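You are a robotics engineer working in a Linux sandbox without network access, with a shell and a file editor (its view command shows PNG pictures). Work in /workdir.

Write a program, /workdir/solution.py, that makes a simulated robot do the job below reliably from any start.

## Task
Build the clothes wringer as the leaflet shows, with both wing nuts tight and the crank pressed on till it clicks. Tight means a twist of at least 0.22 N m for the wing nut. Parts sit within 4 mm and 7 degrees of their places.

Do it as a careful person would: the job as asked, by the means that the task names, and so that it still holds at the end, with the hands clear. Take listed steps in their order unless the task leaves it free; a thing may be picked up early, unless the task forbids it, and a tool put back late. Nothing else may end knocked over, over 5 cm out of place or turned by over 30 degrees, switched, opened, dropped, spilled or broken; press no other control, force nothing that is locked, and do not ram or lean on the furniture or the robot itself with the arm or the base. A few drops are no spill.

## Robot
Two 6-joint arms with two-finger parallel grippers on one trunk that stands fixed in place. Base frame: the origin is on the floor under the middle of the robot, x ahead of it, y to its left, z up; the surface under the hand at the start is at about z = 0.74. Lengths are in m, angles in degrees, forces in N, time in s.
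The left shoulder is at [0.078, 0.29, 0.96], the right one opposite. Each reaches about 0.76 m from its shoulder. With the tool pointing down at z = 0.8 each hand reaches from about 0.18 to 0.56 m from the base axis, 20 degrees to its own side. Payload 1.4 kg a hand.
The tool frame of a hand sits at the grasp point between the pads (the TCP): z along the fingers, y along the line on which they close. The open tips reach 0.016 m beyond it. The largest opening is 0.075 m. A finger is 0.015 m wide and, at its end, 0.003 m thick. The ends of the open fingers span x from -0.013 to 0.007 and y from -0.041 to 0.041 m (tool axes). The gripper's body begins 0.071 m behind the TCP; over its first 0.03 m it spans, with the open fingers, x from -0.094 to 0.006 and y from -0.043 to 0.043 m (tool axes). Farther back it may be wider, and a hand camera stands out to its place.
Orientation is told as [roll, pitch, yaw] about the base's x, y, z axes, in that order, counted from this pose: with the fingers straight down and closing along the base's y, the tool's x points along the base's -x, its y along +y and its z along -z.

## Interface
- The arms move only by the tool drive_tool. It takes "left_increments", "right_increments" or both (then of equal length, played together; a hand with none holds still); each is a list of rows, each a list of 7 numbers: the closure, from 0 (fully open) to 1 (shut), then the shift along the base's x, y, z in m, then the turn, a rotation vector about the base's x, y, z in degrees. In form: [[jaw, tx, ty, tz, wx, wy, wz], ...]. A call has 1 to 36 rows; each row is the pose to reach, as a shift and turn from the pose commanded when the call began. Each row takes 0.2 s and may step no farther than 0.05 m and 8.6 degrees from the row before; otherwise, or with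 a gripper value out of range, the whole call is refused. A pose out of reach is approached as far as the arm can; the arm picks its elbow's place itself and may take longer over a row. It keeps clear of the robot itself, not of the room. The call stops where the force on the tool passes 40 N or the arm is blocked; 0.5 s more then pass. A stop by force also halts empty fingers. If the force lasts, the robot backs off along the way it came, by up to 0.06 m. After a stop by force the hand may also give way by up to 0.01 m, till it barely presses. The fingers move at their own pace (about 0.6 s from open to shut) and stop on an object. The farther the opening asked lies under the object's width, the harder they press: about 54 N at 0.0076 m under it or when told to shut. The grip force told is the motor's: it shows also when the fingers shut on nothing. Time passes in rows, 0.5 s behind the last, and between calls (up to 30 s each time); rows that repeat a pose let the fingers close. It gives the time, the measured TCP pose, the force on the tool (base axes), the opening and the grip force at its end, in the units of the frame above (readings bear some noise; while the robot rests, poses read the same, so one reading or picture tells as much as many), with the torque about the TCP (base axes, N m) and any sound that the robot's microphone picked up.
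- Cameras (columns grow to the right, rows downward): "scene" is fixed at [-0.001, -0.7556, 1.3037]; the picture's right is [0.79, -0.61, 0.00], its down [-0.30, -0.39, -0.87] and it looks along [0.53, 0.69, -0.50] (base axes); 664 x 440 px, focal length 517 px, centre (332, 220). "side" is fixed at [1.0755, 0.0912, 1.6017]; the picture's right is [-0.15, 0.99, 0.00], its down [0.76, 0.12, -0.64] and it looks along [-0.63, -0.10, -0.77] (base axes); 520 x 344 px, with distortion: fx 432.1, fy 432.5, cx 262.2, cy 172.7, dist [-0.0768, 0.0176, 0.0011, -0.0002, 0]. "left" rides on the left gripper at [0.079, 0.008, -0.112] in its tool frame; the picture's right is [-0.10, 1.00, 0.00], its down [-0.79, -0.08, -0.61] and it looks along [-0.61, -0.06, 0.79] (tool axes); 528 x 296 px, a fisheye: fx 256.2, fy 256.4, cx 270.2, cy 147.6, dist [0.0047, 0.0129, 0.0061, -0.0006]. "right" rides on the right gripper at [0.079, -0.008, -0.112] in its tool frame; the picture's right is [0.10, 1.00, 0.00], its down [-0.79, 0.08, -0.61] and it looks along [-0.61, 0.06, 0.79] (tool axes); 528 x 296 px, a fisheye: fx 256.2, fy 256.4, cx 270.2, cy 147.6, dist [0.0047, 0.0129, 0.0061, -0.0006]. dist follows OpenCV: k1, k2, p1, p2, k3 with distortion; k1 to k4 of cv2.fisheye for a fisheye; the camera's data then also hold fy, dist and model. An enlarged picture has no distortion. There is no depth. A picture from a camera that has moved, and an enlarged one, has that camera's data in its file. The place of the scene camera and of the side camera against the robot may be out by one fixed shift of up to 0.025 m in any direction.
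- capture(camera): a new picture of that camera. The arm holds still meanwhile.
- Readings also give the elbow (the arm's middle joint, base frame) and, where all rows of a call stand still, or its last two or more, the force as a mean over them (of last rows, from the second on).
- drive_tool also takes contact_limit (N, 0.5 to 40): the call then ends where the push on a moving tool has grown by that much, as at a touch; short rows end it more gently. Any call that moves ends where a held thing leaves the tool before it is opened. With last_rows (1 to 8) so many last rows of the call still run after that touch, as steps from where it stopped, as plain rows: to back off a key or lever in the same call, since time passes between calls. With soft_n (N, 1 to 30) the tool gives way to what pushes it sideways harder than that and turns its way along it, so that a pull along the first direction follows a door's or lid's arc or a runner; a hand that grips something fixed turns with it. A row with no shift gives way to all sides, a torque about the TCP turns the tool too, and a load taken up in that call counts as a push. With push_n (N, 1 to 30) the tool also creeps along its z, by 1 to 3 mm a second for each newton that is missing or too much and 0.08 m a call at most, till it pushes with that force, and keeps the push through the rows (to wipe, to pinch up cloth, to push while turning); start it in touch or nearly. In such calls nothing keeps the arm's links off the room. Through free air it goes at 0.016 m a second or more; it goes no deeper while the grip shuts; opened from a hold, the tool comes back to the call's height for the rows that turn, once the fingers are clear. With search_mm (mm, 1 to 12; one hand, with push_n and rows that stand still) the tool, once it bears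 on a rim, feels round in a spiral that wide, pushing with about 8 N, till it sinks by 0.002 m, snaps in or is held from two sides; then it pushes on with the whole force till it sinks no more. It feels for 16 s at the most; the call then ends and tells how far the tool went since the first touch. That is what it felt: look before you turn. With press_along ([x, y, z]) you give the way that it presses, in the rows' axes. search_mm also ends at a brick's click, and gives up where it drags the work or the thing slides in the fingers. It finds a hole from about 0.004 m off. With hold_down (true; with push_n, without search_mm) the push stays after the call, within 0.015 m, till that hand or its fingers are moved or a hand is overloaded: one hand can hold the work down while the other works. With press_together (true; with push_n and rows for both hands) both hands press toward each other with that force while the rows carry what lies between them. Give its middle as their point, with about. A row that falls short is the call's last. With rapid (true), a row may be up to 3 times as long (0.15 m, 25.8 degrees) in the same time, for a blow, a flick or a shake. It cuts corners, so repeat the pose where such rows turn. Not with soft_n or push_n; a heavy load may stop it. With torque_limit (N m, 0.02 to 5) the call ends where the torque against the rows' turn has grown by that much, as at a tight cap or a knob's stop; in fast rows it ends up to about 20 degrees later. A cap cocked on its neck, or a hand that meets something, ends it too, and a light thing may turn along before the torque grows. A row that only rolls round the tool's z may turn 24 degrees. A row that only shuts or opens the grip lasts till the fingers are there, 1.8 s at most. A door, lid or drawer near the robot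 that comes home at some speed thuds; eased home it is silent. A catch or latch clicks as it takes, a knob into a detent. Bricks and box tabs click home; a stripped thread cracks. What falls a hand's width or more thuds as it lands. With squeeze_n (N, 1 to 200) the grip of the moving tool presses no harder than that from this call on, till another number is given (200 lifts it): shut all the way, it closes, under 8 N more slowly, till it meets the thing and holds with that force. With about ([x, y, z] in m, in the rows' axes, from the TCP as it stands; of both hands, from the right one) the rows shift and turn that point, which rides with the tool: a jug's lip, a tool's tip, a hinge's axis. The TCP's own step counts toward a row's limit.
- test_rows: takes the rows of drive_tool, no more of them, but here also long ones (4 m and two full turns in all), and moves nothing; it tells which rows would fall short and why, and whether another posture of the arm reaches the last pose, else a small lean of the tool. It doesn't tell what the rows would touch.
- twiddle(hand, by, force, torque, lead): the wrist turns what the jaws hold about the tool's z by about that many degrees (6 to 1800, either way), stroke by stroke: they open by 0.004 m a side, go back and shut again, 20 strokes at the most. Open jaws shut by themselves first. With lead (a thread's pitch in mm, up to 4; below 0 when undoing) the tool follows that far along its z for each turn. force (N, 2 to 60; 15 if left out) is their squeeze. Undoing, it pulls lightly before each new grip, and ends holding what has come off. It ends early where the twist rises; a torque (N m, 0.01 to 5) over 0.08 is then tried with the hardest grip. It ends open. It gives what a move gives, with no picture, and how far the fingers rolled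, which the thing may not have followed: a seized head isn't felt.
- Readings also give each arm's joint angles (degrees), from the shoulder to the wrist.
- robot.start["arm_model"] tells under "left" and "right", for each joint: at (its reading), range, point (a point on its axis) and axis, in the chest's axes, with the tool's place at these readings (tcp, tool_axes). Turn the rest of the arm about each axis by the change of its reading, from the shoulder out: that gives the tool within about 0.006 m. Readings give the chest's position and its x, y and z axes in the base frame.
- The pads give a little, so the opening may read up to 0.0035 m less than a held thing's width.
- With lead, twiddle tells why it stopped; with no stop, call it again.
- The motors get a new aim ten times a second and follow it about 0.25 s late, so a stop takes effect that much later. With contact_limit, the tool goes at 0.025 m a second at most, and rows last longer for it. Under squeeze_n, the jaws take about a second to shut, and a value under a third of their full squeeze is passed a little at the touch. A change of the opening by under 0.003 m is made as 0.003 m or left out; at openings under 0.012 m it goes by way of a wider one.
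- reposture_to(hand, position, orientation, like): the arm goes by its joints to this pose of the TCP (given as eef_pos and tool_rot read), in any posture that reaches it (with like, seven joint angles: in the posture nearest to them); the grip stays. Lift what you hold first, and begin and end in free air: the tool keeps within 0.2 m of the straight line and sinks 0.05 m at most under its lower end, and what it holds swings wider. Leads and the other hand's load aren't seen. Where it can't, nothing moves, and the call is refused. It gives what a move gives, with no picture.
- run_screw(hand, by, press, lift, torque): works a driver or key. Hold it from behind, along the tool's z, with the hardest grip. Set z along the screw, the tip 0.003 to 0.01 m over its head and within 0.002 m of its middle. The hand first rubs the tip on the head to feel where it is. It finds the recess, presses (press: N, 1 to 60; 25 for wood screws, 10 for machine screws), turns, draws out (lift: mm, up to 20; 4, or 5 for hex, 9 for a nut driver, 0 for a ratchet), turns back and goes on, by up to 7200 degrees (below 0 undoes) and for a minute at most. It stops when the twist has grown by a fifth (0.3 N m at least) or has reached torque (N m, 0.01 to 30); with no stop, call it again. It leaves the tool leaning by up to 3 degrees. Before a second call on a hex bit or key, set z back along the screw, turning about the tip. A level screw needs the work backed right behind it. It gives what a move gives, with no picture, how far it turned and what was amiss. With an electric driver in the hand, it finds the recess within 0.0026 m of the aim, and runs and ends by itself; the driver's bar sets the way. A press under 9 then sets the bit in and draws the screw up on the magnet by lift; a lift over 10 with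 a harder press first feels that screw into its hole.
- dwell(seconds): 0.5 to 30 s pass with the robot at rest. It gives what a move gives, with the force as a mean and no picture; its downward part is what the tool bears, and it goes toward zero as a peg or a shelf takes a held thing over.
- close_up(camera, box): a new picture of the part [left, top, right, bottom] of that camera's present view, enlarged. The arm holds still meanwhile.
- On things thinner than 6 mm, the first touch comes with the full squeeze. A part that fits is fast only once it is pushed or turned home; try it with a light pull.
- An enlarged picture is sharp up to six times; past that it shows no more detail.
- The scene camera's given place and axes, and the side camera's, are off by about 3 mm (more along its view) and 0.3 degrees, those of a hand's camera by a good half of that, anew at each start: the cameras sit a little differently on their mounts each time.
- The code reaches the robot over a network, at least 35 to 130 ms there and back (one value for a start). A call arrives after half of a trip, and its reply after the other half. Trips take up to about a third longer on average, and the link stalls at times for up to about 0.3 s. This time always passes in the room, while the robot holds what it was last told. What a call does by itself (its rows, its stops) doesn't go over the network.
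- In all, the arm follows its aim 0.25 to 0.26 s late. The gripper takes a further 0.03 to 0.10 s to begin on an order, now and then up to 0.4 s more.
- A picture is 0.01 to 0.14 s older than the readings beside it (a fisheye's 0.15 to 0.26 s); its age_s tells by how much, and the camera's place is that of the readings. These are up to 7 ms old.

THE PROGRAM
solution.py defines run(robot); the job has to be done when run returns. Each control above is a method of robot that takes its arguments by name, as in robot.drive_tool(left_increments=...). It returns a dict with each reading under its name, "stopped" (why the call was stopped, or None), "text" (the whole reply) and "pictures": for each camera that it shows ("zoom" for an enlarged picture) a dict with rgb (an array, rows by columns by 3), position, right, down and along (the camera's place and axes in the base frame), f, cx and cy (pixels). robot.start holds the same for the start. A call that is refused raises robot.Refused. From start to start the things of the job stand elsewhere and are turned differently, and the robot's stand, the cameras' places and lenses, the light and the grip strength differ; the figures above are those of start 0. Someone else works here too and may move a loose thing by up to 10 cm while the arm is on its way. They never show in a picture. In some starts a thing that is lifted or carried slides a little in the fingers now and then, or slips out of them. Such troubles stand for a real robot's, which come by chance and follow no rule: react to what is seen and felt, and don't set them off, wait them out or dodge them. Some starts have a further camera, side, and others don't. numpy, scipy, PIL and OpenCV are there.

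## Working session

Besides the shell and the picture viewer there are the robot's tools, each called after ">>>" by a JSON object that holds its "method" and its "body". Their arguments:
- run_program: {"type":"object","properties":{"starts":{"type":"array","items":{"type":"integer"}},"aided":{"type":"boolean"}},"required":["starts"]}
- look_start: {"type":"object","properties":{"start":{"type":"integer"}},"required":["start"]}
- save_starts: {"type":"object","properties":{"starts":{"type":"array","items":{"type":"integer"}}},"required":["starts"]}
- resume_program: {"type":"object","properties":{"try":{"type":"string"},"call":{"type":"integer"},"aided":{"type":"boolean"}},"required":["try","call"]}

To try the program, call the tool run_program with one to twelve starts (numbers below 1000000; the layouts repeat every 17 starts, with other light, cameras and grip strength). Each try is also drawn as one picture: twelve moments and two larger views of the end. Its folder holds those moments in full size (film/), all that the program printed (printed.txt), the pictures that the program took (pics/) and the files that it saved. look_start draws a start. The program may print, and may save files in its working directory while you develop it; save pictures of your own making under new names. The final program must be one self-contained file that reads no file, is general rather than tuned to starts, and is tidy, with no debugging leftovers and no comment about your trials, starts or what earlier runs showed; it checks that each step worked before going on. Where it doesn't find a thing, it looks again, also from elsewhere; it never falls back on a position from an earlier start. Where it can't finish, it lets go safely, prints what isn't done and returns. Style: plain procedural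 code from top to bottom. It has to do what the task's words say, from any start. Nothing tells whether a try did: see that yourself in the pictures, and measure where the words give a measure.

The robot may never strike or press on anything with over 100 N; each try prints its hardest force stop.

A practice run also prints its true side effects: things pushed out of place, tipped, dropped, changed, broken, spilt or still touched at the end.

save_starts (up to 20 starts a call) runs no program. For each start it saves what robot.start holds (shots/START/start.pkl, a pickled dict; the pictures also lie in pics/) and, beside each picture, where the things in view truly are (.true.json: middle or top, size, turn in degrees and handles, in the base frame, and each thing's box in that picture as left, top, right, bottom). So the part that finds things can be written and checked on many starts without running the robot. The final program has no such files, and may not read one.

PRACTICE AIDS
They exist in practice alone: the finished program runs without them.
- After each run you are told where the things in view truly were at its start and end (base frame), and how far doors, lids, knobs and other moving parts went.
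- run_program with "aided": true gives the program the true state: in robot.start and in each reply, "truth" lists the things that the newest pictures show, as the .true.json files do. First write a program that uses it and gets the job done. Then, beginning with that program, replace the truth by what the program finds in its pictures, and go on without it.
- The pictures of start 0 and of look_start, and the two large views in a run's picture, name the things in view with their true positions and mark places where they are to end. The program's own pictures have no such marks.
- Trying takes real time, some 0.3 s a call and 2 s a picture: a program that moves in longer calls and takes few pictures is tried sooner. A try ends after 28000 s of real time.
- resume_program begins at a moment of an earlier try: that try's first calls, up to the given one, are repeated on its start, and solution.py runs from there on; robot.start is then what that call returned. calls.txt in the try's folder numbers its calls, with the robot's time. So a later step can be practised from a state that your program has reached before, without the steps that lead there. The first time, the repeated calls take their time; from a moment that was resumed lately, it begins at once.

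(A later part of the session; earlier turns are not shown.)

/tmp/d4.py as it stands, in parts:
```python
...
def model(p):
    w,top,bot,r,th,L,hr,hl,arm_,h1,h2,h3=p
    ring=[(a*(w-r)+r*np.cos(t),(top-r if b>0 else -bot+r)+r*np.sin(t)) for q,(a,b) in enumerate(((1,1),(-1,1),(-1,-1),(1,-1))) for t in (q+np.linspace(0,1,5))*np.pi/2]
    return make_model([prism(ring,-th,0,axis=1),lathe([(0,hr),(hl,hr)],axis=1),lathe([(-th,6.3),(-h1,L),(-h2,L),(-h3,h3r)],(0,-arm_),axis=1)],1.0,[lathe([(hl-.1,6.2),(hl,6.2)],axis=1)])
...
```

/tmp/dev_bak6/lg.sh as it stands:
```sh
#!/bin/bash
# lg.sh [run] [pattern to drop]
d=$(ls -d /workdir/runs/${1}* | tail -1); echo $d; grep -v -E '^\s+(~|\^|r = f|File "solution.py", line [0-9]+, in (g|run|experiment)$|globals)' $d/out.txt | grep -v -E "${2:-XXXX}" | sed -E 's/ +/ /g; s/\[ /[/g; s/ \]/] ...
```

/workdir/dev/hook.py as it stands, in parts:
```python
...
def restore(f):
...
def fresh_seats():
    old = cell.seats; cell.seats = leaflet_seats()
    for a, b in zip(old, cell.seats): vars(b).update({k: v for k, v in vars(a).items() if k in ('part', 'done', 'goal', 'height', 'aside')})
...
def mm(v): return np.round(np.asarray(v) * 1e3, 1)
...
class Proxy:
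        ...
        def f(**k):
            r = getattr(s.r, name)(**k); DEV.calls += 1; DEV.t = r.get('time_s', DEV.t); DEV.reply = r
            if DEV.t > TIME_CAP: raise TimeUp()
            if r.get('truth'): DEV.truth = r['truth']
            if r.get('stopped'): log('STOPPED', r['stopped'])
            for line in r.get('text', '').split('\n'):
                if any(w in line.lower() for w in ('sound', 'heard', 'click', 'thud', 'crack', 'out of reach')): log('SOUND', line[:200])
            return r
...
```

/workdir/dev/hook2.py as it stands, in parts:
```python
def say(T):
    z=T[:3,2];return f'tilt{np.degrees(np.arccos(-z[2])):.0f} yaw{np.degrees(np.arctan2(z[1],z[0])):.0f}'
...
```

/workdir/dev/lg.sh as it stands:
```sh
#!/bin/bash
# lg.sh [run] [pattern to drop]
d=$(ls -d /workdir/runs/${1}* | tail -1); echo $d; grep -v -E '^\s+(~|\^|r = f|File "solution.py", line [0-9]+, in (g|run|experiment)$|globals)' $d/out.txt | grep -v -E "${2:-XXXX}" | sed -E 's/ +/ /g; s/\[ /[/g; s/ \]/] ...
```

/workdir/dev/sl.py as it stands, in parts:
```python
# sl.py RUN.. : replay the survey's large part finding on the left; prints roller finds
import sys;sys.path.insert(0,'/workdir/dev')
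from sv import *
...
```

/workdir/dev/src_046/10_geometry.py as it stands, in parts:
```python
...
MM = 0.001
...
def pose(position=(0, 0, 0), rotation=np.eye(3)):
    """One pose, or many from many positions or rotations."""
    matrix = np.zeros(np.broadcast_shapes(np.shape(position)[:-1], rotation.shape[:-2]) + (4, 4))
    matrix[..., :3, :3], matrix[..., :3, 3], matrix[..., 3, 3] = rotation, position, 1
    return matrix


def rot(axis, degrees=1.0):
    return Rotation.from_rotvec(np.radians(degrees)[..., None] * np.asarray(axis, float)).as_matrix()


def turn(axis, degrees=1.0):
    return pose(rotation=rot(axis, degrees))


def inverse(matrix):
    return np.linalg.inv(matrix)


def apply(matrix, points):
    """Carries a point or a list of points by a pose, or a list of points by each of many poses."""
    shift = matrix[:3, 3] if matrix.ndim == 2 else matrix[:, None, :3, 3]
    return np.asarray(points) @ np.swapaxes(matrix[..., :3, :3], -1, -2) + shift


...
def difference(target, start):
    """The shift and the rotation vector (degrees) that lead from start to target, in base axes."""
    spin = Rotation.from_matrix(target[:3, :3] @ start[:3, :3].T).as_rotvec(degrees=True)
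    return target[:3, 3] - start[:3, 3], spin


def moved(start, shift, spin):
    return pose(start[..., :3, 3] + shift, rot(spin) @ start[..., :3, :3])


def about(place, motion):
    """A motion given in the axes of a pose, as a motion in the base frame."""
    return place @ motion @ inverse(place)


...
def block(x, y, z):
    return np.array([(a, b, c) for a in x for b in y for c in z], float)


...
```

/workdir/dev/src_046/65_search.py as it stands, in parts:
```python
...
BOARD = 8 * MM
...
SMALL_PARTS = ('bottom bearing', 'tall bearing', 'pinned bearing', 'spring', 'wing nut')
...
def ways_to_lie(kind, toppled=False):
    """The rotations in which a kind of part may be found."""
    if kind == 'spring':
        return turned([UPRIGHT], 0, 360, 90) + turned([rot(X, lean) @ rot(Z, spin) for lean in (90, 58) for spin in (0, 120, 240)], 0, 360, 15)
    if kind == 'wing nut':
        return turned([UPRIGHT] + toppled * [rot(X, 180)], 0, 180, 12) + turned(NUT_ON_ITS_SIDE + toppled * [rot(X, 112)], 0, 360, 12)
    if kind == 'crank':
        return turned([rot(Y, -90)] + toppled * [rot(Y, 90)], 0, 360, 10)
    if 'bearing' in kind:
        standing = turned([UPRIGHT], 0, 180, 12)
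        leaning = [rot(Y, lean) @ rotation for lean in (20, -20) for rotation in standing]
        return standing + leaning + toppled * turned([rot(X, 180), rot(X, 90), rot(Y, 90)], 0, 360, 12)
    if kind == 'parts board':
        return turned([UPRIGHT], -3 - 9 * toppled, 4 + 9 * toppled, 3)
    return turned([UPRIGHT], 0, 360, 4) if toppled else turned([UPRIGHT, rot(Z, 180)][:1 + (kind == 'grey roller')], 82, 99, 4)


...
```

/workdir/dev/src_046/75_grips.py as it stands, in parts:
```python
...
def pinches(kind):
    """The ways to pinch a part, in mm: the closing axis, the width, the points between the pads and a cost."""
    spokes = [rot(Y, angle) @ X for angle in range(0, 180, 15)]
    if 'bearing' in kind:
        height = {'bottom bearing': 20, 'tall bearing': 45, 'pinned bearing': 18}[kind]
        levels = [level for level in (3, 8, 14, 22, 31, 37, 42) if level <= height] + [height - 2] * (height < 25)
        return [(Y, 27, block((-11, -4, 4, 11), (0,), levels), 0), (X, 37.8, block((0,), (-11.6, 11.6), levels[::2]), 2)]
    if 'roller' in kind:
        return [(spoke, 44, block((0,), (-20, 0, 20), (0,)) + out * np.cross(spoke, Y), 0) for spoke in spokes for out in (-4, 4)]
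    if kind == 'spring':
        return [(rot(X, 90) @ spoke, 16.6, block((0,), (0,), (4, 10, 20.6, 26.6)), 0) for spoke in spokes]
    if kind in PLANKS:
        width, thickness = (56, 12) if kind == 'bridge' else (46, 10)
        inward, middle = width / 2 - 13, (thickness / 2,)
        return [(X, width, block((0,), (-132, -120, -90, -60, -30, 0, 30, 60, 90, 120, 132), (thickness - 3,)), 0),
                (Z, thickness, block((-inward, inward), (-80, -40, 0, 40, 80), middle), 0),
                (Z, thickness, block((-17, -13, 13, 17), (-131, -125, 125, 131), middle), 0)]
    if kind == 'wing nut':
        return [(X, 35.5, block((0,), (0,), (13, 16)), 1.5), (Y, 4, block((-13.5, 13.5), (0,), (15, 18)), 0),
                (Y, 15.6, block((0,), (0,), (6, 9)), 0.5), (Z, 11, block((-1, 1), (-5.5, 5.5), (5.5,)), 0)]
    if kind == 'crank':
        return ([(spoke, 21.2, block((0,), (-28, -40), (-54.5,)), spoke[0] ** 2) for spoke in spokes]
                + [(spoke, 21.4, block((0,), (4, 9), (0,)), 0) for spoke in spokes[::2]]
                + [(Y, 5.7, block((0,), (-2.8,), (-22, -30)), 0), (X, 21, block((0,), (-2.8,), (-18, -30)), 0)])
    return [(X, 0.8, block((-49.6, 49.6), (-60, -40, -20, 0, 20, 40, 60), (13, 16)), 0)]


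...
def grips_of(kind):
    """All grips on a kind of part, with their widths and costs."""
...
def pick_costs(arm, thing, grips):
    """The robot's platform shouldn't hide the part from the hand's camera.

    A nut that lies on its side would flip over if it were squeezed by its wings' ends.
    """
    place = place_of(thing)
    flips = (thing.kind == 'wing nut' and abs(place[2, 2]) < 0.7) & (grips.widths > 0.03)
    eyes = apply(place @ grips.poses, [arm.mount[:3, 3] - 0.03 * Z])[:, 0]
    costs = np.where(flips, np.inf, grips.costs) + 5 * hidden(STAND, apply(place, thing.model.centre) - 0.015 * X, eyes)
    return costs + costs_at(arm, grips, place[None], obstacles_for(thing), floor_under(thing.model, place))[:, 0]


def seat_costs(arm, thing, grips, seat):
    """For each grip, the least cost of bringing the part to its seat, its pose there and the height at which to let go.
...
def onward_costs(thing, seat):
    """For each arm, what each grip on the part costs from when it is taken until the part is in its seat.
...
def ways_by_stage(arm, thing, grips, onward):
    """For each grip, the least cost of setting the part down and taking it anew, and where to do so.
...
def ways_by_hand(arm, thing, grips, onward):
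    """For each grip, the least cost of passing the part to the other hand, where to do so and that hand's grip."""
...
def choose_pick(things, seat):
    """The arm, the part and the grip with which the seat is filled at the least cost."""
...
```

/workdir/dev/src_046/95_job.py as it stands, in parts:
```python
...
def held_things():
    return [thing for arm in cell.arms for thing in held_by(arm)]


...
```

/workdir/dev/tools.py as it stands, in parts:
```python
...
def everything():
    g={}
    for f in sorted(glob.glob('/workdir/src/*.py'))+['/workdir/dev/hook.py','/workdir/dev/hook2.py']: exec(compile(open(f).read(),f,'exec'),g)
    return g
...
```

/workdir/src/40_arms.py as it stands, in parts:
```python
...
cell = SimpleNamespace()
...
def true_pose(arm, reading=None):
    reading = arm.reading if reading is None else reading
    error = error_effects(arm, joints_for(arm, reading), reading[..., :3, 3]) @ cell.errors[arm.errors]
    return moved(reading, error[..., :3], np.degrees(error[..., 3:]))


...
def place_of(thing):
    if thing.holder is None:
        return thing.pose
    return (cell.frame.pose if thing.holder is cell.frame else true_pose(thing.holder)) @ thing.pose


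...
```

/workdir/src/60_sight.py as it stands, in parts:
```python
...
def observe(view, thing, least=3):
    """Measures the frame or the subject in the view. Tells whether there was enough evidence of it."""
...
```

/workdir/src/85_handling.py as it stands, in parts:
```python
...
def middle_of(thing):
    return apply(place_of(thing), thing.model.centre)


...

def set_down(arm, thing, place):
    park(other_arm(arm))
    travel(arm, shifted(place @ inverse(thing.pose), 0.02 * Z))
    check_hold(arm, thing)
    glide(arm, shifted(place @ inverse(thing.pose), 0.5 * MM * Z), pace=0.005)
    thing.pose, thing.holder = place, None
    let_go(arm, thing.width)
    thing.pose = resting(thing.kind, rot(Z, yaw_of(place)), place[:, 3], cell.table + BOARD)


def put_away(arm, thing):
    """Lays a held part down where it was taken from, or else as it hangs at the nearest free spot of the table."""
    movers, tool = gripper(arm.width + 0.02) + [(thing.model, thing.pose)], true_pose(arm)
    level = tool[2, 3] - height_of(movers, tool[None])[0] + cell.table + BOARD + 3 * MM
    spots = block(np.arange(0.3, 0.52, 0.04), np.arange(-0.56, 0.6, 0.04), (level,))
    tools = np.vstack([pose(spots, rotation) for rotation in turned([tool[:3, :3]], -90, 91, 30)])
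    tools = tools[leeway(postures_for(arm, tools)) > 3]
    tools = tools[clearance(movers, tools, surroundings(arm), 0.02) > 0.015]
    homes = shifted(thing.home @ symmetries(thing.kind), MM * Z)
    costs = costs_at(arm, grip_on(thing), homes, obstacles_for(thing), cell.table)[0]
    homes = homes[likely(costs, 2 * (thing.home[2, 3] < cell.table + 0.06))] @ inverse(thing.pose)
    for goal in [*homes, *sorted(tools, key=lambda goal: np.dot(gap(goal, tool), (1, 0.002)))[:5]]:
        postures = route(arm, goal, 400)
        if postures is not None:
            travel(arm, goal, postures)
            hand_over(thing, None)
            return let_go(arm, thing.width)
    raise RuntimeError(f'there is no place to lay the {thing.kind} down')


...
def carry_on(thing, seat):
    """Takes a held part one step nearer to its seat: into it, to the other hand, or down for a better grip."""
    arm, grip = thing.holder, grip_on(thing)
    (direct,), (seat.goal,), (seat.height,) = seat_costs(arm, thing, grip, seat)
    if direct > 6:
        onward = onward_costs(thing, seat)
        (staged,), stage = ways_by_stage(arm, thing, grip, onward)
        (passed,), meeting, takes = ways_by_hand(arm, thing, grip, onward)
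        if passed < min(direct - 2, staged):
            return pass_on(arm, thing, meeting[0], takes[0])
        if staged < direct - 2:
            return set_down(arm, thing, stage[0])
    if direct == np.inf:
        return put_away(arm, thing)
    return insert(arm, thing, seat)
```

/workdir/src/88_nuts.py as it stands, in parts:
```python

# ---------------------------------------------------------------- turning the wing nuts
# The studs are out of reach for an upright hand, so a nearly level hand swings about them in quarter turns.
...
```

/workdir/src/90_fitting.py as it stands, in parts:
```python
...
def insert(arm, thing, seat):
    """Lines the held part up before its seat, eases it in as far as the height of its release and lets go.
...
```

View /workdir/v/s.png

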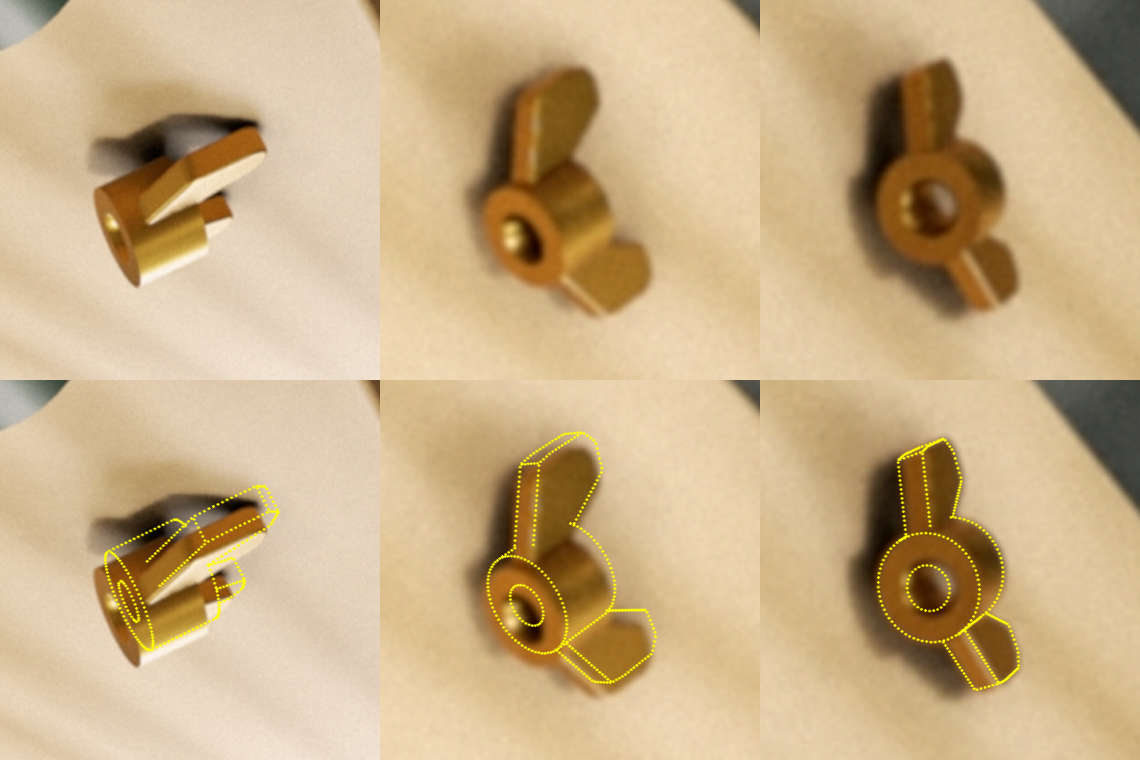

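```bash
cd /workdir; for s in 44 46 47 48 49 50 51 52 53 56 60; do echo "== $s"; dev/lg.sh 046_start$s " settle | fit " | grep -E "TAKE . wing|SETDOWN|PASS|INSERT . wing|^wing|CK (bridge|wing)" | awk '/CK bridge/{p=1} p' | head -14 | grep -v "CK" | sed -E 's/wing nut //; s/^\[([0-9]+) [0-9]+s\]/\1/' | cut -c1-62 | tr '\n' ';' | cut -c1-620; echo; done
```

```text
== 44
660 TAKE l [-193.9 112.9 16.3] w4 tilt28 yaw-88 [13.6 0. 20.1];671 INSERT l [-20.7 126. 198.] h4 tilt31 yaw31;837 TAKE l [-217.5 -133.9 14.] w11 tilt3 yaw-171 [-1.8 10.6 5.;844 TAKE r [-216.5 -132.6 13.6] w11 tilt1 yaw161 [-0.2 10.6 5.;855 SETDOWN [57. -238.2 13.5] tilt62 yaw23;860 TAKE r [57. -238.2 18.6] w4 tilt50 yaw90 [11.7 0. 19.8];870 INSERT r [20.7 -126. 198.] h4 tilt52 yaw70;1045 PASS [296.9 -1.8 887.7] [-11.78 43.95 28.43] tilt53 yaw-1;1061 PASS [376.5 0. 887.8] [0. 45. 0.] tilt71 yaw70;1118 PASS [296.9 1.8 887.8] [57.99 -15.54 140.] tilt52 yaw111;1204 PASS [271.7 94.1 910.6] [23.51 -40.73 56.77] tilt5 y

== 46
506 TAKE r [-220.2 -156. 16.] w11 tilt3 yaw85 [2.7 10.4 5.5];517 SETDOWN [-125.8 295.3 13.3] tilt61 yaw72;525 TAKE l [-125.8 295.3 18.3] w4 tilt30 yaw-30 [13.5 0. 15.];536 INSERT l [-20.7 126. 198.] h4 tilt31 yaw17;698 TAKE r [-177.5 138.9 12.9] w11 tilt9 yaw100 [0.2 10.6 5.5];703 TAKE r [-175.7 134.2 14.9] w11 tilt37 yaw110 [-2.7 10.4 5.;714 SETDOWN [-66.5 -236. 13.5] tilt61 yaw47;720 TAKE r [-66.5 -236. 18.5] w4 tilt40 yaw-30 [-12.5 0. 20.1];731 INSERT r [20.7 -126. 198.] h4 tilt41 yaw59;903 PASS [296.5 -100. 885.9] [0. 45. 0.] tilt63 yaw-120;967 PASS [296.9 1.8 885.8] [57.99 -15.54 140.] tilt49 yaw124;

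== 47
531 TAKE r [-197.4 -149.7 13.2] w11 tilt4 yaw31 [0.2 10.6 5.5];541 SETDOWN [-126.7 298.6 13.4] tilt62 yaw39;547 TAKE l [-126.7 298.6 18.5] w4 tilt30 yaw-30 [13.5 0. 18.];wing nut: the is not where it was;559 TAKE l [-112.5 316.6 13.1] w11 tilt30 yaw-115 [-2.7 10.4 5;570 SETDOWN [-5.4 299.4 13.5] tilt59 yaw18;575 TAKE l [-5.4 299.4 18.5] w4 tilt50 yaw-60 [15.3 0. 19.8];586 INSERT l [-20.7 126. 198.] h4 tilt50 yaw11;wing nut: the is not tight;766 TAKE r [-189.1 125.3 12.6] w11 tilt2 yaw109 [-0.2 10.6 5.5;776 SETDOWN [59.7 -235.6 13.4] tilt61 yaw18;781 TAKE r [59.7 -235.6 18.4] w4 tilt30 yaw90 [-13.5 0. 15.];

== 48
462 TAKE l [-203.2 -111.1 16.4] w4 tilt29 yaw-89 [13.6 0. 20.1;472 INSERT l [-20.7 126. 198.] h4 tilt25 yaw30;632 TAKE l [-184.4 146.8 13.6] w11 tilt8 yaw-51 [-3.5 10. 5.5];642 SETDOWN [56.4 -236.2 13.4] tilt60 yaw2;649 TAKE r [56.4 -236.2 18.5] w4 tilt40 yaw90 [-14.5 0. 20.1];660 INSERT r [20.7 -126. 198.] h4 tilt37 yaw70;wing nut: the is not tight;862 PASS [296.5 -100. 888.2] [0. 45. 0.] tilt63 yaw-121;984 PASS [298.2 3.1 1008.5] [46.7 -26.96 112.74] tilt49 yaw92;1048 PASS [272.5 9.1 911.4] [11.78 -43.95 28.43] tilt5 yaw-147;

== 49
499 TAKE l [-203.3 -109.1 19.1] w4 tilt48 yaw-90 [15.3 0. 19.8;509 INSERT l [-20.7 126. 198.] h4 tilt51 yaw11;702 TAKE r [-199.5 115.5 17.8] w4 tilt52 yaw90 [11.7 0. 19.8];714 INSERT r [20.7 -126. 198.] h4 tilt52 yaw52;883 PASS [296.5 100. 886.8] [68.88 -0. 166.3] tilt63 yaw120;949 PASS [296.9 -1.8 887.1] [-11.78 43.95 28.43] tilt48 yaw-12;959 PASS [296.9 -101.8 887.2] [-11.78 43.95 28.43] tilt48 yaw-;1025 PASS [290.9 -27.5 871.3] [128.75 -74.33 53.33] tilt31 yaw;1042 PASS [412.3 -12.8 1010.6] [46.72 80.93 -46.72] tilt77 yaw;

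== 50
538 TAKE l [-203.7 112.1 18.1] w4 tilt40 yaw-89 [-12.5 0. 20.1;550 INSERT l [-20.7 126. 198.] h4 tilt40 yaw30;711 TAKE l [-238.2 159. 11.4] w11 tilt19 yaw-11 [-3.5 10. 5.5];722 SETDOWN [-120.4 298.5 13.3] tilt60 yaw59;727 TAKE l [-120.4 298.5 18.4] w4 tilt50 yaw-30 [15.3 0. 19.8];731 TAKE l [-123.9 299.2 18.7] w4 tilt50 yaw-50 [15.3 0. 19.8];741 INSERT l [20.7 -126. 198.] h4 tilt55 yaw10;wing nut: the is not tight;1000 PASS [296.9 -1.8 886.7] [-11.78 43.95 28.43] tilt52 yaw-1;1015 PASS [376.5 0. 886.7] [0. 45. 0.] tilt66 yaw62;1031 PASS [376.5 100. 886.7] [0. 45. 0.] tilt63 yaw-60;

== 51
495 TAKE l [-202.8 -110.9 16.5] w4 tilt51 yaw-90 [15.3 0. 19.8;506 INSERT l [-20.7 126. 198.] h4 tilt49 yaw20;664 TAKE r [-196. 144.9 15.2] w11 tilt27 yaw7 [-2.7 10.4 5.5];674 SETDOWN [-61.1 -240.9 13.4] tilt61 yaw48;679 TAKE r [-61.1 -240.9 18.4] w4 tilt50 yaw-30 [15.3 0. 19.8];wing nut: the is not where it was;wing nut: no grip on the is in reach;wing nut: no grip on the is in reach;wing nut: no grip on the is in reach;wing nut: no grip on the is in reach;wing nut: no grip on the is in reach;wing nut: no grip on the is in reach;

== 52
554 TAKE l [-202.4 -110.4 17.9] w4 tilt51 yaw-90 [15.3 0. 19.8;566 INSERT l [-20.7 126. 198.] h4 tilt51 yaw20;737 TAKE l [-234.1 105.6 10.3] w11 tilt19 yaw48 [3.5 10. 5.5];748 SETDOWN [-197.9 52. 13.1] tilt60 yaw-91;754 TAKE r [-197.9 52. 18.2] w4 tilt50 yaw0 [11.7 0. 19.8];765 INSERT r [20.7 -126. 198.] h4 tilt52 yaw60;939 PASS [296.5 100. 886.] [68.88 -0. 166.3] tilt63 yaw121;1008 PASS [296.9 -1.8 886.2] [-11.78 43.95 28.43] tilt52 yaw-1;1074 PASS [290.9 -127.5 871.] [128.75 -74.33 53.33] tilt35 yaw;1091 PASS [412.3 -12.8 1010.4] [46.72 80.93 -46.72] tilt77 yaw;

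== 53
518 TAKE l [-187.6 99.7 13.4] w11 tilt25 yaw-43 [-2.7 10.4 5.5;530 SETDOWN [-123.3 294.9 13.5] tilt60 yaw49;535 TAKE l [-123.3 294.9 18.5] w4 tilt50 yaw-30 [15.3 0. 19.8];545 INSERT l [-20.7 126. 198.] h4 tilt57 yaw28;711 TAKE r [-219.2 -138.4 17.6] w11 tilt2 yaw173 [2.7 10.4 5.5;715 TAKE r [-221.3 -138.6 14.1] w11 tilt25 yaw8 [3.5 10. 5.5];725 SETDOWN [-198.4 48.6 13.4] tilt60 yaw-0;730 TAKE r [-198.4 48.6 18.4] w4 tilt50 yaw90 [-15.3 0. 19.8];741 INSERT r [20.7 -126. 198.] h4 tilt56 yaw59;wing nut: the is not tight;942 PASS [296.9 1.8 886.9] [57.99 -15.54 140.] tilt63 yaw90;

== 56
502 TAKE l [-189. -134.3 14.5] w11 tilt28 yaw-156 [-2.7 10.4 5;513 SETDOWN [1.3 299.3 13.4] tilt60 yaw17;519 TAKE l [1.2 299.3 18.4] w4 tilt30 yaw-60 [13.5 0. 15.];530 INSERT l [-20.7 126. 198.] h4 tilt21 yaw20;695 TAKE r [-205.3 137.9 15.2] w11 tilt2 yaw9 [0.2 10.6 5.5];706 SETDOWN [60.8 -236. 13.4] tilt62 yaw69;711 TAKE r [60.8 -236. 18.5] w4 tilt50 yaw-0 [-11.7 0. 19.8];722 INSERT r [20.7 -126. 198.] h4 tilt50 yaw61;898 PASS [380. 100. 1005.7] [0. 0. 0.] tilt50 yaw-90;951 PASS [298.2 3.1 1007.] [46.7 -26.96 112.74] tilt49 yaw93;1161 PASS [272.5 -90.9 910.2] [11.78 -43.95 28.43] tilt6 yaw-1;

== 60
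464 TAKE r [-199.4 151.6 14.4] w11 tilt38 yaw119 [-0.9 10.6 5.;475 SETDOWN [0.4 297.7 13.4] tilt64 yaw25;482 TAKE l [0.4 297.7 18.4] w4 tilt30 yaw-30 [13.5 0. 15.];492 INSERT l [-20.7 126. 198.] h4 tilt29 yaw10;wing nut: the is not tight;677 TAKE r [-216.9 -119.1 15.4] w11 tilt4 yaw50 [4.2 9.5 5.5];681 TAKE r [-217.3 -118.3 16.7] w11 tilt2 yaw41 [-0.2 10.6 5.5;691 SETDOWN [57.4 -236.9 13.4] tilt62 yaw21;697 TAKE r [57.4 -236.9 18.4] w4 tilt20 yaw90 [-13.5 0. 15.];707 INSERT r [20.7 -126. 198.] h4 tilt21 yaw50;869 PASS [380. -100. 1006.] [0. 0. 180.] tilt51 yaw89;
```

```bash
cd /workdir; cat dev/hook2.py | cut -c1-330 | head -40; cat > /tmp/a.py <<'E'
import sys; sys.path.insert(0,'dev'); from tools import *
g=everything(); globals().update(g)
for run,n in ((44,855),(46,517),(46,714),(47,541),(47,570),(47,776),(48,642),(50,722),(51,674),(52,748),(53,530),(53,725),(56,513),(56,706),(60,475),(60,691)):
    fs=sorted(glob.glob(f'runs/046_start{run}/st/[0-9]*.pkl')); i=[k for k,f in enumerate(fs) if int(f[-8:-4])>n][0]
    d=restore(fs[i]); nut=[t for t in held_things()][0]; arm=nut.holder
    ax=apply(nut.pose,np.array([0,0,5.5e-3])); a=place_of(nut)
    d=restore(fs[i+1]); v=d['views'][0]; t=cell.subject; before=t.pose.copy(); ok=observe(v,t); s,w=difference(t.pose,before)
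    h=true_pose(arm)[:3,2]; yaw=np.degrees(np.arctan2(h[1],h[0]))
    print(run,n,'axis in tool',mm(ax),'tips beyond',mm(0.016-ax[2]),'F',arm.force,'seen',ok,'shift along/side/up',mm(rot(Z,-yaw)@s))
E
python3 /tmp/a.py; sed -n 100,156p src/20_models.py
```

```text
def say(T):
    z=T[:3,2];return f'tilt{np.degrees(np.arccos(-z[2])):.0f} yaw{np.degrees(np.arctan2(z[1],z[0])):.0f}'
def inF(T): return mm(apply(inverse(cell.frame.pose),T if T.shape==(3,) else T[:3,3]))
def tilt_of(thing,seat):
    return np.round(min((difference(inverse(cell.frame.pose)@place_of(thing),seat.place@y)[1] for y in symmetries(thing.kind)),key=np.linalg.norm),1)
def vs_truth(thing):
    T=DEV.truth if isinstance(DEV.truth,list) else DEV.truth.get('things',[])
    C=[np.array(t['centre']) for t in T if t['name'].split()[-1]==thing.kind.split()[-1]];F=[np.array(t['centre']) for t in T if 'frame' in t['name']]
    if F: DEV.F=F[0]
    if not C or not hasattr(DEV,'F'): return ''
    m=middle_of(thing)-middle_of(cell.frame)+DEV.F;return 'err'+str(mm(min((m-c for c in C),key=np.linalg.norm)))
def more_hooks():
    _wrap('take',lambda arm,thing,grip:log('TAKE',arm.name[0],thing.kind,inF(middle_of(thing)),f'w{grip.widths[0]*1e3:.0f}',say(place_of(thing)@grip.poses[0]),mm(apply(grip.poses[0],PAD_SPOT))),
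          lambda r,arm,thing,grip:log(' took',f'{arm.width*1e3:.1f}',vs_truth(thing),rel(inverse(thing.pose),grip.poses[0])) if r else log(' REPLAN'))
    _wrap('set_down',lambda arm,thing,place:log('SETDOWN',inF(place),say(place@inverse(thing.pose))))
    _wrap('pass_on',lambda arm,thing,place,grip:log('PASS',mm(place[:3,3]),difference(place,np.eye(4))[1],say(place@inverse(thing.pose))))
    _wrap('insert',lambda arm,thing,seat:log('INSERT',arm.name[0],thing.kind,mm(seat.place[:3,3]),f'h{seat.height*1e3:.0f}',say(cell.frame.pose@seat.goal@inverse(thing.pose))),
          lambda r,arm,thing,seat,*a:log(' ended at',mm(thing.pose[:3,3]),difference(thing.pose,np.eye(4))[1]))
    _wrap('measure',None,lambda r,cams,thing,seat,level,*a:cams and log(' M',''.join(c.name[0] for c in cams),'' if thing.kind in r else 'UNSEEN','' if 'frame' in r else 'NOFRAME',f'L{level*1e3:.0f}',inF(place_of(thing)),tilt_of(thing,seat),'v',np.round([vagueness(seat,doubt_against_frame(thing,p)) for p in site_points(seat,leve
    _wrap('survey',None,lambda r:(log('survey lacks',[k for k in SMALL_PARTS+LARGE_PARTS+('parts board',) if lacking(k)]),checkpoint('survey')))
    _wrap('fill',None,lambda r,seat:checkpoint(seat.kind))
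    _wrap('swing',None,lambda r,arm,nut,h,**k:arm.opening==0 and log('  swing',round(h),round(heading_of(arm),1),mm(arm.width),arm.force,arm.torque))
    _wrap('stroke',lambda arm,nut,end:log(' STROKE',mm(nut.pose[:3,3]),round(yaw_of(place_of(nut))),rel(true_pose(arm),swing_pose(nut,heading_of(arm))),round(heading_of(arm))))
    _wrap('sits',None,lambda r,seat,cams:log(' sits',r,mm(offsets(seat.part,seat,0)).tolist()))
    _wrap('push',None,lambda r,arm,f:log('  push',arm.name[0],np.round(np.linalg.norm(f)),inF(apply(true_pose(arm),FINGERTIPS)),arm.force))
    _wrap('touch',None,lambda r,arm,*a:log('TOUCH',arm.name[0],say(true_pose(arm)),inF(apply(true_pose(arm),FINGERTIPS))))
    _wrap('search',lambda k:lacking(k) and log('SEARCH',k))
    _wrap('rub',lambda arm,thing,seat,r:log(' RUB',mm(r)))
    _wrap('post_camera',None,lambda r,arm,*a:log(' post',arm.name[0],r,inF(eye_of(arm))))
    for name in ('recover','put_away','find_shaft'): _wrap(name,lambda *a,name=name:log(name.upper()))
    _wrap('drive',None,_driven)
    _wrap('route',None,lambda r,arm,goal,worst=0:r is None and worst>1000 and dump(dict(cell=vars(cell),goal=goal,arm=arm),('st' if os.path.isdir('st') else '/tmp')+f'/noway{DEV.calls:04d}.pkl'))
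    _wrap('start_thread',None,lambda r,arm,*a:log(' caught',r,arm.force,arm.torque))
def _driven(r,arm,commands,*a,**k):
    if os.path.isdir('st') and not r:
        caller=[f.name for f in traceback.extract_stack(limit=7) if f.name in('settle','follow')]
        if caller and len(commands)>2:
            with open('sag.txt','a') as h: print(caller[-1],arm.side,sum(t.borne for t in held_by(arm)),*np.round(np.r_[arm.joints,joints_for(arm,arm.command),arm.play,arm.sag],3),file=h)
44 855 axis in tool [ 3.8 -0.1 16.6] tips beyond -0.6 F [-1.2 -0.5  1.2] seen True shift along/side/up [-2.9  1.5  0.5]
46 517 axis in tool [ 6.  -0.1 17.4] tips beyond -1.4 F [-0.4 -0.6 -0.9] seen True shift along/side/up [0.  0.3 0.9]
46 714 axis in tool [ 1.8 -0.  16.2] tips beyond -0.2 F [-0.3  0.3  1.3] seen True shift along/side/up [-0.7 -2.3 -0.4]
47 541 axis in tool [ 1.7  0.1 16.5] tips beyond -0.5 F [-0.6 -2.   1.7] seen False shift along/side/up [0. 0. 0.]
47 570 axis in tool [ 3.2 -0.1 15.1] tips beyond 0.9 F [-1.1 -0.2  1.8] seen True shift along/side/up [-0.3 -1.1  0.8]
47 776 axis in tool [ 2.   0.1 16.3] tips beyond -0.3 F [-1.7 -0.6  1.6] seen True shift along/side/up [-3.9  1.8  0.5]
48 642 axis in tool [ 0.7  0.  17.1] tips beyond -1.1 F [-2.5  3.8  2. ] seen True shift along/side/up [-0.  -2.2 -0.5]
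50 722 axis in tool [-1.9 -0.3 15.6] tips beyond 0.4 F [-0.8 -0.3  2.2] seen True shift along/side/up [-1.3  3.3  0.3]
51 674 axis in tool [ 4.   0.2 17.9] tips beyond -1.9 F [ 0.  -0.6 -0.4] seen False shift along/side/up [0. 0. 0.]
52 748 axis in tool [ 3.1  0.1 15.8] tips beyond 0.2 F [-2.3  1.5  0.2] seen True shift along/side/up [-0.7  3.7  0.1]
53 530 axis in tool [ 2.5  0.  16.5] tips beyond -0.5 F [-1.1  0.1  1.1] seen True shift along/side/up [-4.7 -0.6  1.1]
53 725 axis in tool [ 3.  -0.1 18.3] tips beyond -2.3 F [0.  0.3 0.6] seen True shift along/side/up [-0.7  3.5 -1.9]
56 513 axis in tool [ 4.  -0.1 15.5] tips beyond 0.5 F [-1.9  0.2  2.2] seen True shift along/side/up [-2.4  1.2  0.2]
56 706 axis in tool [ 3.1  0.1 16.7] tips beyond -0.7 F [-0.8 -0.4  1.7] seen True shift along/side/up [-1.1 -3.1 -1. ]
60 475 axis in tool [ 5.7  0.1 16.4] tips beyond -0.4 F [-1.4 -1.5  0.6] seen True shift along/side/up [-1.4 -3.1  1. ]
60 691 axis in tool [ 2.3 -0.1 17.8] tips beyond -1.8 F [-0.3 -1.3  1.9] seen True shift along/side/up [-1.6  0.9 -2. ]
    plate = prism(rounded((-10.5, 10.5), (-61.5, 10.5), 5.2), -5.7, 0, axis=1)
    hub = lathe([(0, 10.7), (18.3, 10.7)], axis=1)
    handle = lathe([(-5.7, 6.3), (-15.9, 10.6), (-55.6, 10.6), (-61.5, 8)], (0, -54.5), axis=1)
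    return make_model([plate, hub, handle], 1.0, [lathe([(18.2, 6.2), (18.3, 6.2)], axis=1)])


def finger_model(side):
    """In tool axes, with the pad's face at y = 0."""
    sections = [(16, 6.5, -0.3, 0, 1.9), (4, 6.8, -10.6, 0, 4.3), (-10, 7.2, -23.7, 0.6, 6.3),
                (-25, 7.6, -37, 1.4, 11.1), (-40, 8, -48.2, 2.2, 17.2), (-52, 8.4, -69.1, 2.8, 22.1),
                (-62, 8.6, -93.7, 3.3, 22.5), (-71, 8.6, -93.7, 3.3, 22.5)]
    rings = [block((front, back), (side * inner, side * outer), (z,)) for z, front, back, inner, outer in sections]
    return make_model([np.vstack(pair) for pair in zip(rings, rings[1:])], 1.2)


def hand_model():
    """The gripper behind its fingers, in tool axes."""
    return make_model([block((-92, 7), (-44, 44), (-88, -65)), lathe([(-195, 30), (-88, 30)], (-44, 0), sides=10),
                       block((-100, -70), (-17, 17), (-122, -88))], 2.5)


def camera_model():
    """A hand's camera on its stalk, in tool axes."""
    return make_model([block((-16, 70), (-12, 12), (-126, -114)),
                       prism([(63, -121), (83, -105.5), (98, -125), (78, -140.5)], -21, 21, axis=1)], 2.5)


def stand_model():
    """The robot's platform, its mast and the feet of its arms in the base frame, with the berth that the arms give them."""
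    feet = [lathe([(865, 62), (1030, 58)], (65, y), sides=8) for y in (300, -300)]
    return make_model([block((-100, 168), (-470, 470), (770, 865)), block((-100, 10), (-50, 50), (865, 1500)), *feet], 8)


FRAME = frame_model()
FINGERS = {side: finger_model(side) for side in (1, -1)}
HAND = hand_model()
CAMERA = camera_model()
STAND = stand_model()
WRIST = make_model([block((-40, 38), (-38, 38), (-38, 110)), block((-104, -40), (-36, 36), (25, 112))], 5)
FOREARM = make_model([block((-85, 42), (-42, 42), (-35, 225))], 6)
LEAFLET = make_model([prism([(115, 0), (265, 290), (400, 290), (400, 0)], -290, 290, axis=1)], 12)
COILS = [spring_model(spin) for spin in range(0, 360, 30)]
WEIGHTS = {'grey roller': 4.6, 'cream roller': 4.5, 'bridge': 1.1, 'feed board': 0.6, 'drip pan': 1.25, 'crank': 0.55}
MODELS = {
    'drip pan': pan_model(),
    'bottom bearing': bearing_model(20, 1, 0),
    'tall bearing': bearing_model(45, 1, 1),
    'pinned bearing': bearing_model(18, 0, 1, [lathe([(18, 5), (28.8, 5), (32, 3.6)])]),
    'grey roller': roller_model(True),
    'cream roller': roller_model(False),
    'spring': COILS[0],
    'bridge': plank_model(56, 12, (20.7, -20.7)),
    'feed board': plank_model(46, 10, (0,)),
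    'wing nut': nut_model(),
    'crank': crank_model(),
    'parts board': make_model([block((-60, 60), (-166, 166), (0, 8))], 2.5),
}
```

```bash
cd /workdir; cat > /tmp/e3.py <<'E'
import sys; sys.path.insert(0,'/workdir/dev'); from sub import *
sub('85',("""def set_down(arm, thing, place):
    park""","""def set_down(arm, thing, place):
    \"\"\"Sets a small part down so that it touches the board before the jaws open.\"\"\"
    sinking = apply(place, thing.model.corners)[:, 2].min() - cell.table - BOARD + 1.5 * MM
    park"""),
("0.5 * MM * Z), pace=0.005)","-sinking * Z), pace=0.005)"))
sub('75',("block((0,), (0,), (13, 16)), 1.5)","block((0,), (0,), (10.5, 13, 16)), 1.5)"),
("""    A nut that lies on its side would flip over""","""    A nut that rests on one wing would flip over"""),
("abs(place[2, 2]) < 0.7)","abs(place[2, 0]) > 0.18)"))
sub('65',("rot(X, 112)","rot(X, 120)"))
E
python3 /tmp/e3.py; cat > /tmp/a.py <<'E'
import sys; sys.path.insert(0,'dev'); from tools import *
g=everything(); globals().update(g)
d=restore('runs/046_start51/st/0696.pkl'); fresh_seats()
nut=[t for t in cell.things if t.holder is None and t.kind=='wing nut'][0]
print(nut.pose[2,:3])
gr=grips_of('wing nut'); seat=cell.seats[13]
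for a in cell.arms: a.tried=[]
base=nut.pose.copy()
for yaw in (0,60,120,180,240,300):
  nut.pose=about(pose(middle_of(nut)*0+apply(base,nut.model.centre)),turn(Z,yaw))@base
  try:
    arm,t,grip=choose_pick([nut],seat); print(yaw,arm.name,grip.widths,say(nut.pose@grip.poses[0]),pick_costs(arm,nut,grip),end=' ')
    on=onward_costs(nut,seat); print(seat_costs(arm,nut,grip,seat)[0],ways_by_stage(arm,nut,grip,on)[0],ways_by_hand(arm,nut,grip,on)[0])
  except RuntimeError as e: print(yaw,e)
E
python3 /tmp/a.py
```

```text
[-0.01  0.86 -0.51]
0 right [0.04] tilt19 yaw60 [4.77] [inf] [inf] [inf]
60 right [0.01] tilt50 yaw1 [4.33] [inf] [9.19] [inf]
120 right [0.01] tilt37 yaw38 [1.67] [inf] [7.76] [inf]
180 right [0.01] tilt31 yaw63 [1.82] [inf] [8.36] [inf]
240 right [0.01] tilt41 yaw74 [1.78] [inf] [9.25] [inf]
300 right [0.04] tilt19 yaw-0 [4.76] [inf] [inf] [inf]
```

```bash
cd /workdir; cat > /tmp/e4.py <<'E'
import sys; sys.path.insert(0,'/workdir/dev'); from sub import *
sub('85',('''def put_away(arm, thing):
    """Lays a held part down where it was taken from, or else as it hangs at the nearest free spot of the table."""
''','''def put_away(arm, thing, elsewhere=False):
    """Lays a held part down where it was taken from, or else as it hangs at the nearest free spot of the table.

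    Elsewhere means turned and nearer to the arm, so that other grips come into reach.
    """
'''),
("""2 * (thing.home[2, 3] < cell.table + 0.06))] @ inverse(thing.pose)
""","""2 * (thing.home[2, 3] < cell.table + 0.06 and not elsewhere))] @ inverse(thing.pose)
    if elsewhere:
        tool = moved(tool, (arm.foot - tool[:3, 3]) / 4, -90 * arm.side * Z)
"""),
("""        return put_away(arm, thing)
    return insert""","""        return put_away(arm, thing, thing.kind in SMALL_PARTS)
    return insert"""))
E
python3 /tmp/e4.py; dev/lg.sh 046_start60 " fit " | awk -F'[][ ]' '$2>=865 && $2<=1030 || /^feed/' | cut -c1-210 | head -70
```

```text
[867 1519s] took 45.1 [0. 0.7 -0.2] [-0.1 0. 0.]
[869 1521s] PASS [380. -100. 1006.] [0. 0. 180.] tilt51 yaw89
[871 1528s] TAKE l feed board [-68.1 -53.1 268.2] w10 tilt91 yaw-70 [-13. -131. 5.]
[881 1540s] took 9.6 [0.9 0.8 0.] [0. 0. -0.4]
[887 1550s] INSERT l feed board [56.5 0. 97.] h9 tilt90 yaw-71
[889 1556s] M l L32 [60.9 0.8 131.8] [0.1 1. 0.9] v [0.9 2.5] F [2. -0. -1.]
[891 1563s] post r True [7.6 -197.1 373.6]
[892 1563s] M r NOFRAME L32 [60.7 -0.2 130.4] [0.3 1.2 0.6] v [0.9 1.5] F [-1. 0. 0.]
[893 1563s] M r NOFRAME L32 [61.7 4.1 129.1] [-1.9 -4.9 0.] v [2. 2.] F [-1. 0. 0.]
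[894 1568s] post r True [-211.5 -78.1 289.8]
[895 1568s] M r UNSEEN L32 [61. 3.5 128.5] [-1.9 -4.8 -0.1] v [1.9 1.9] F [1. 1. -0.]
[897 1568s] M r L32 [62.1 3.5 129.7] [-1.1 -4.7 0.2] v [1.1 1.5] F [1. 1. -0.]
[898 1572s] settle l [0.6 1.5 2.] [-0. -0. -0.1]
[901 1572s] M rl UNSEEN L19 [56.8 1.3 117.9] [-0. 0.1 0.] v [1.2 1.6] F [-2. 0. 0.]
[902 1575s] settle l [0.2 -0.1 1.7] [-0.1 -0.2 0.]
[905 1575s] M rl UNSEEN L19 [57. -0.2 117.3] [-0. -0.1 0.1] v [8.9 8.9] F [-2. 1. -1.]
[908 1578s] M rl UNSEEN L9 [58.7 -0.5 111.9] [-0.5 -1. 0.1] v [8.9 8.9] F [-1. -1. 2.]
[908 1578s] RUB 2.0
[913 1590s] M rl UNSEEN L9 [60.2 1.2 108.1] [-0.1 -0.9 0.6] v [8.8 9.] F [3. -0. -2.]
[915 1594s] settle l [2. 1. 1.7] [-0. -0.4 0.4]
[918 1594s] M rl L19 [58.4 1. 118.1] [0.4 -0.3 -0.2] v [2.2 3.8] F [-2. -0. 1.]
[919 1598s] settle l [3.1 1.4 0.2] [-0.1 0.1 0.4]
[922 1598s] M rl UNSEEN L19 [59.6 1.3 115.9] [-0. 0.1 0.5] v [2.2 3.8] F [-1. -1. 0.]
[923 1601s] settle l [2.7 0.2 3.5] [-0. -0.4 0.8]
[926 1601s] M rl UNSEEN L19 [60.7 0.9 118.9] [0.1 -0.4 0.8] v [8.8 9.] F [-1. 0. 1.]
[927 1605s] settle l [2.9 0.4 -0.3] [0.1 -0.3 0.5]
[930 1605s] M rl UNSEEN L19 [60. 0.6 114.7] [0.2 -0.3 0.6] v [8.8 9.] F [-0. -0. 0.]
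[931 1608s] settle l [3.2 1.5 1.2] [0.1 -0.4 0.8]
[934 1608s] M rl L19 [65.2 1.1 117.2] [-0. 1.4 -0.6] v [4.3 4.5] F [2. -0. 1.]
[935 1612s] settle l [9.7 2.5 2.6] [-0.1 -0.7 2.8]
[938 1612s] M rl UNSEEN L19 [72.9 4.2 118.4] [0. -0.7 2.8] v [4.3 4.7] F [2. -1. 1.]
[941 1615s] M rl L9 [69.1 5. 110.7] [-0.1 -0.4 0.6] v [4.2 4.7] F [3. -0. 2.]
[941 1615s] RUB 2.0
[946 1628s] M rl L9 [75.2 7.3 109.4] [0.3 -0.7 2.6] v [4.1 4.7] F [6. 2. 2.]
[948 1633s] settle l [11.5 4.9 9.2] [0.2 -2.2 2.8]
[951 1633s] M rl L19 [73.3 6.3 124.2] [-0.5 -2.7 -0.9] v [1.9 3.] F [4. 0. 2.]
[952 1636s] settle l [17.3 8.2 6.4] [-0.1 -1.6 4.9]
[955 1636s] M rl L19 [74.7 -1. 122.6] [-1.6 -1.7 -2.5] v [4.7 5.1] F [6. 0. 1.]
[956 1640s] settle l [18.7 10.9 7.4] [0. -1.8 5.1]
[959 1640s] M rl L19 [69.2 0.4 123.2] [-1.2 1.5 -2.5] v [1.2 2.9] F [6. 1. 1.]
[960 1643s] settle l [13.3 11.3 5.5] [-0.7 0.4 3.5]
[963 1643s] M rl L19 [77.5 16. 120.] [0.4 0.5 0.6] v [1.4 3.3] F [6. 2. 2.]
[964 1647s] settle l [16.4 15.1 -2.5] [0.1 2.8 4.7]
[967 1647s] M rl L19 [85.6 20.6 111.6] [0.2 2.8 4.6] v [1.3 3.1] F [7. 4. 3.]
[968 1650s] settle l [17.6 16.3 -8.3] [0.3 3.8 5.4]
[971 1650s] M rl L19 [98.6 -2.6 104.3] [-0.7 4.7 -2.] v [2.5 2.8] F [7. 5. 2.]
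[974 1653s] M rl L9 [92.4 -0.3 105.7] [-1. 4.5 -1.6] v [1.3 2.2] F [8. 4. 2.]
[974 1653s] RUB 2.0
[976 1666s] STOPPED stopped in row 20 (left hand): the arm was blocked; the commanded pose is now the measured one
[977 1668s] SOUND left hand out of reach, approached as far as the arm can: row 2 (row 2: joint 4 at its end (1 is at the shoulder); short by 0.003 m and 1.0 degrees)
[979 1668s] M rl NOFRAME L9 [106.5 20.8 105.2] [-4.3 10.1 6.1] v [1.4 2.3] F [1. -0. -0.]
[979 1668s] RUB 3.5
[980 1669s] SOUND left hand out of reach, approached as far as the arm can: row 2 (row 2: joint 4 at its end (1 is at the shoulder); short by 0.005 m and 1.0 degrees)
[981 1670s] SOUND left hand out of reach, approached as far as the arm can: row 2 (row 2: joint 4 at its end (1 is at the shoulder); short by 0.004 m and 1.0 degrees)
[983 1670s] M rl UNSEEN NOFRAME L9 [106.4 20.7 105.1] [-4.2 10.1 6.1] v [1.5 2.3] F [1. -1. -1.]
[983 1670s] RUB 5.0
[984 1672s] SOUND left hand out of reach, approached as far as the arm can: row 2 (row 2: joint 4 at its end (1 is at the shoulder); short by 0.004 m and 1.0 degrees)
[985 1673s] SOUND left hand out of reach, approached as far as the arm can: row 2 (row 2: joint 4 at its end (1 is at the shoulder); short by 0.004 m and 1.0 degrees)
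[987 1673s] M rl UNSEEN NOFRAME L9 [106.1 20.4 105.] [-4.1 10. 6.] v [1.5 2.3] F [0. 0. -0.]
[988 1675s] SOUND left hand out of reach, approached as far as the arm can: row 1 (row 1: joint 4 at its end (1 is at the shoulder); short by 0.007 m and 1.0 degrees)
feed board: the left arm was stopped: a pose was out of reach
[988 1675s] RECOVER
[989 1676s] SOUND left hand out of reach, approached as far as the arm can: row 1 (row 1: joint 4 at its end (1 is at the shoulder); short by 0.008 m and 2.0 degrees)
[992 1679s] INSERT l feed board [56.5 0. 97.] h9 tilt79 yaw-38
[994 1684s] SOUND left hand out of reach, approached as far as the arm can: row 1 (row 1: joint 4 at its end (1 is at the shoulder); short by 0.014 m and 1.0 degrees)
feed board: the left arm was stopped: a pose was out of reach
[994 1684s] RECOVER
[998 1688s] INSERT l feed board [56.5 0. 97.] h9 tilt79 yaw-38
[1000 1694s] SOUND left hand out of reach, approached as far as the arm can: row 1 (row 1: joint 4 at its end (1 is at the shoulder); short by 0.013 m and 1.0 degrees)
feed board: the left arm was stopped: a pose was out of reach
```

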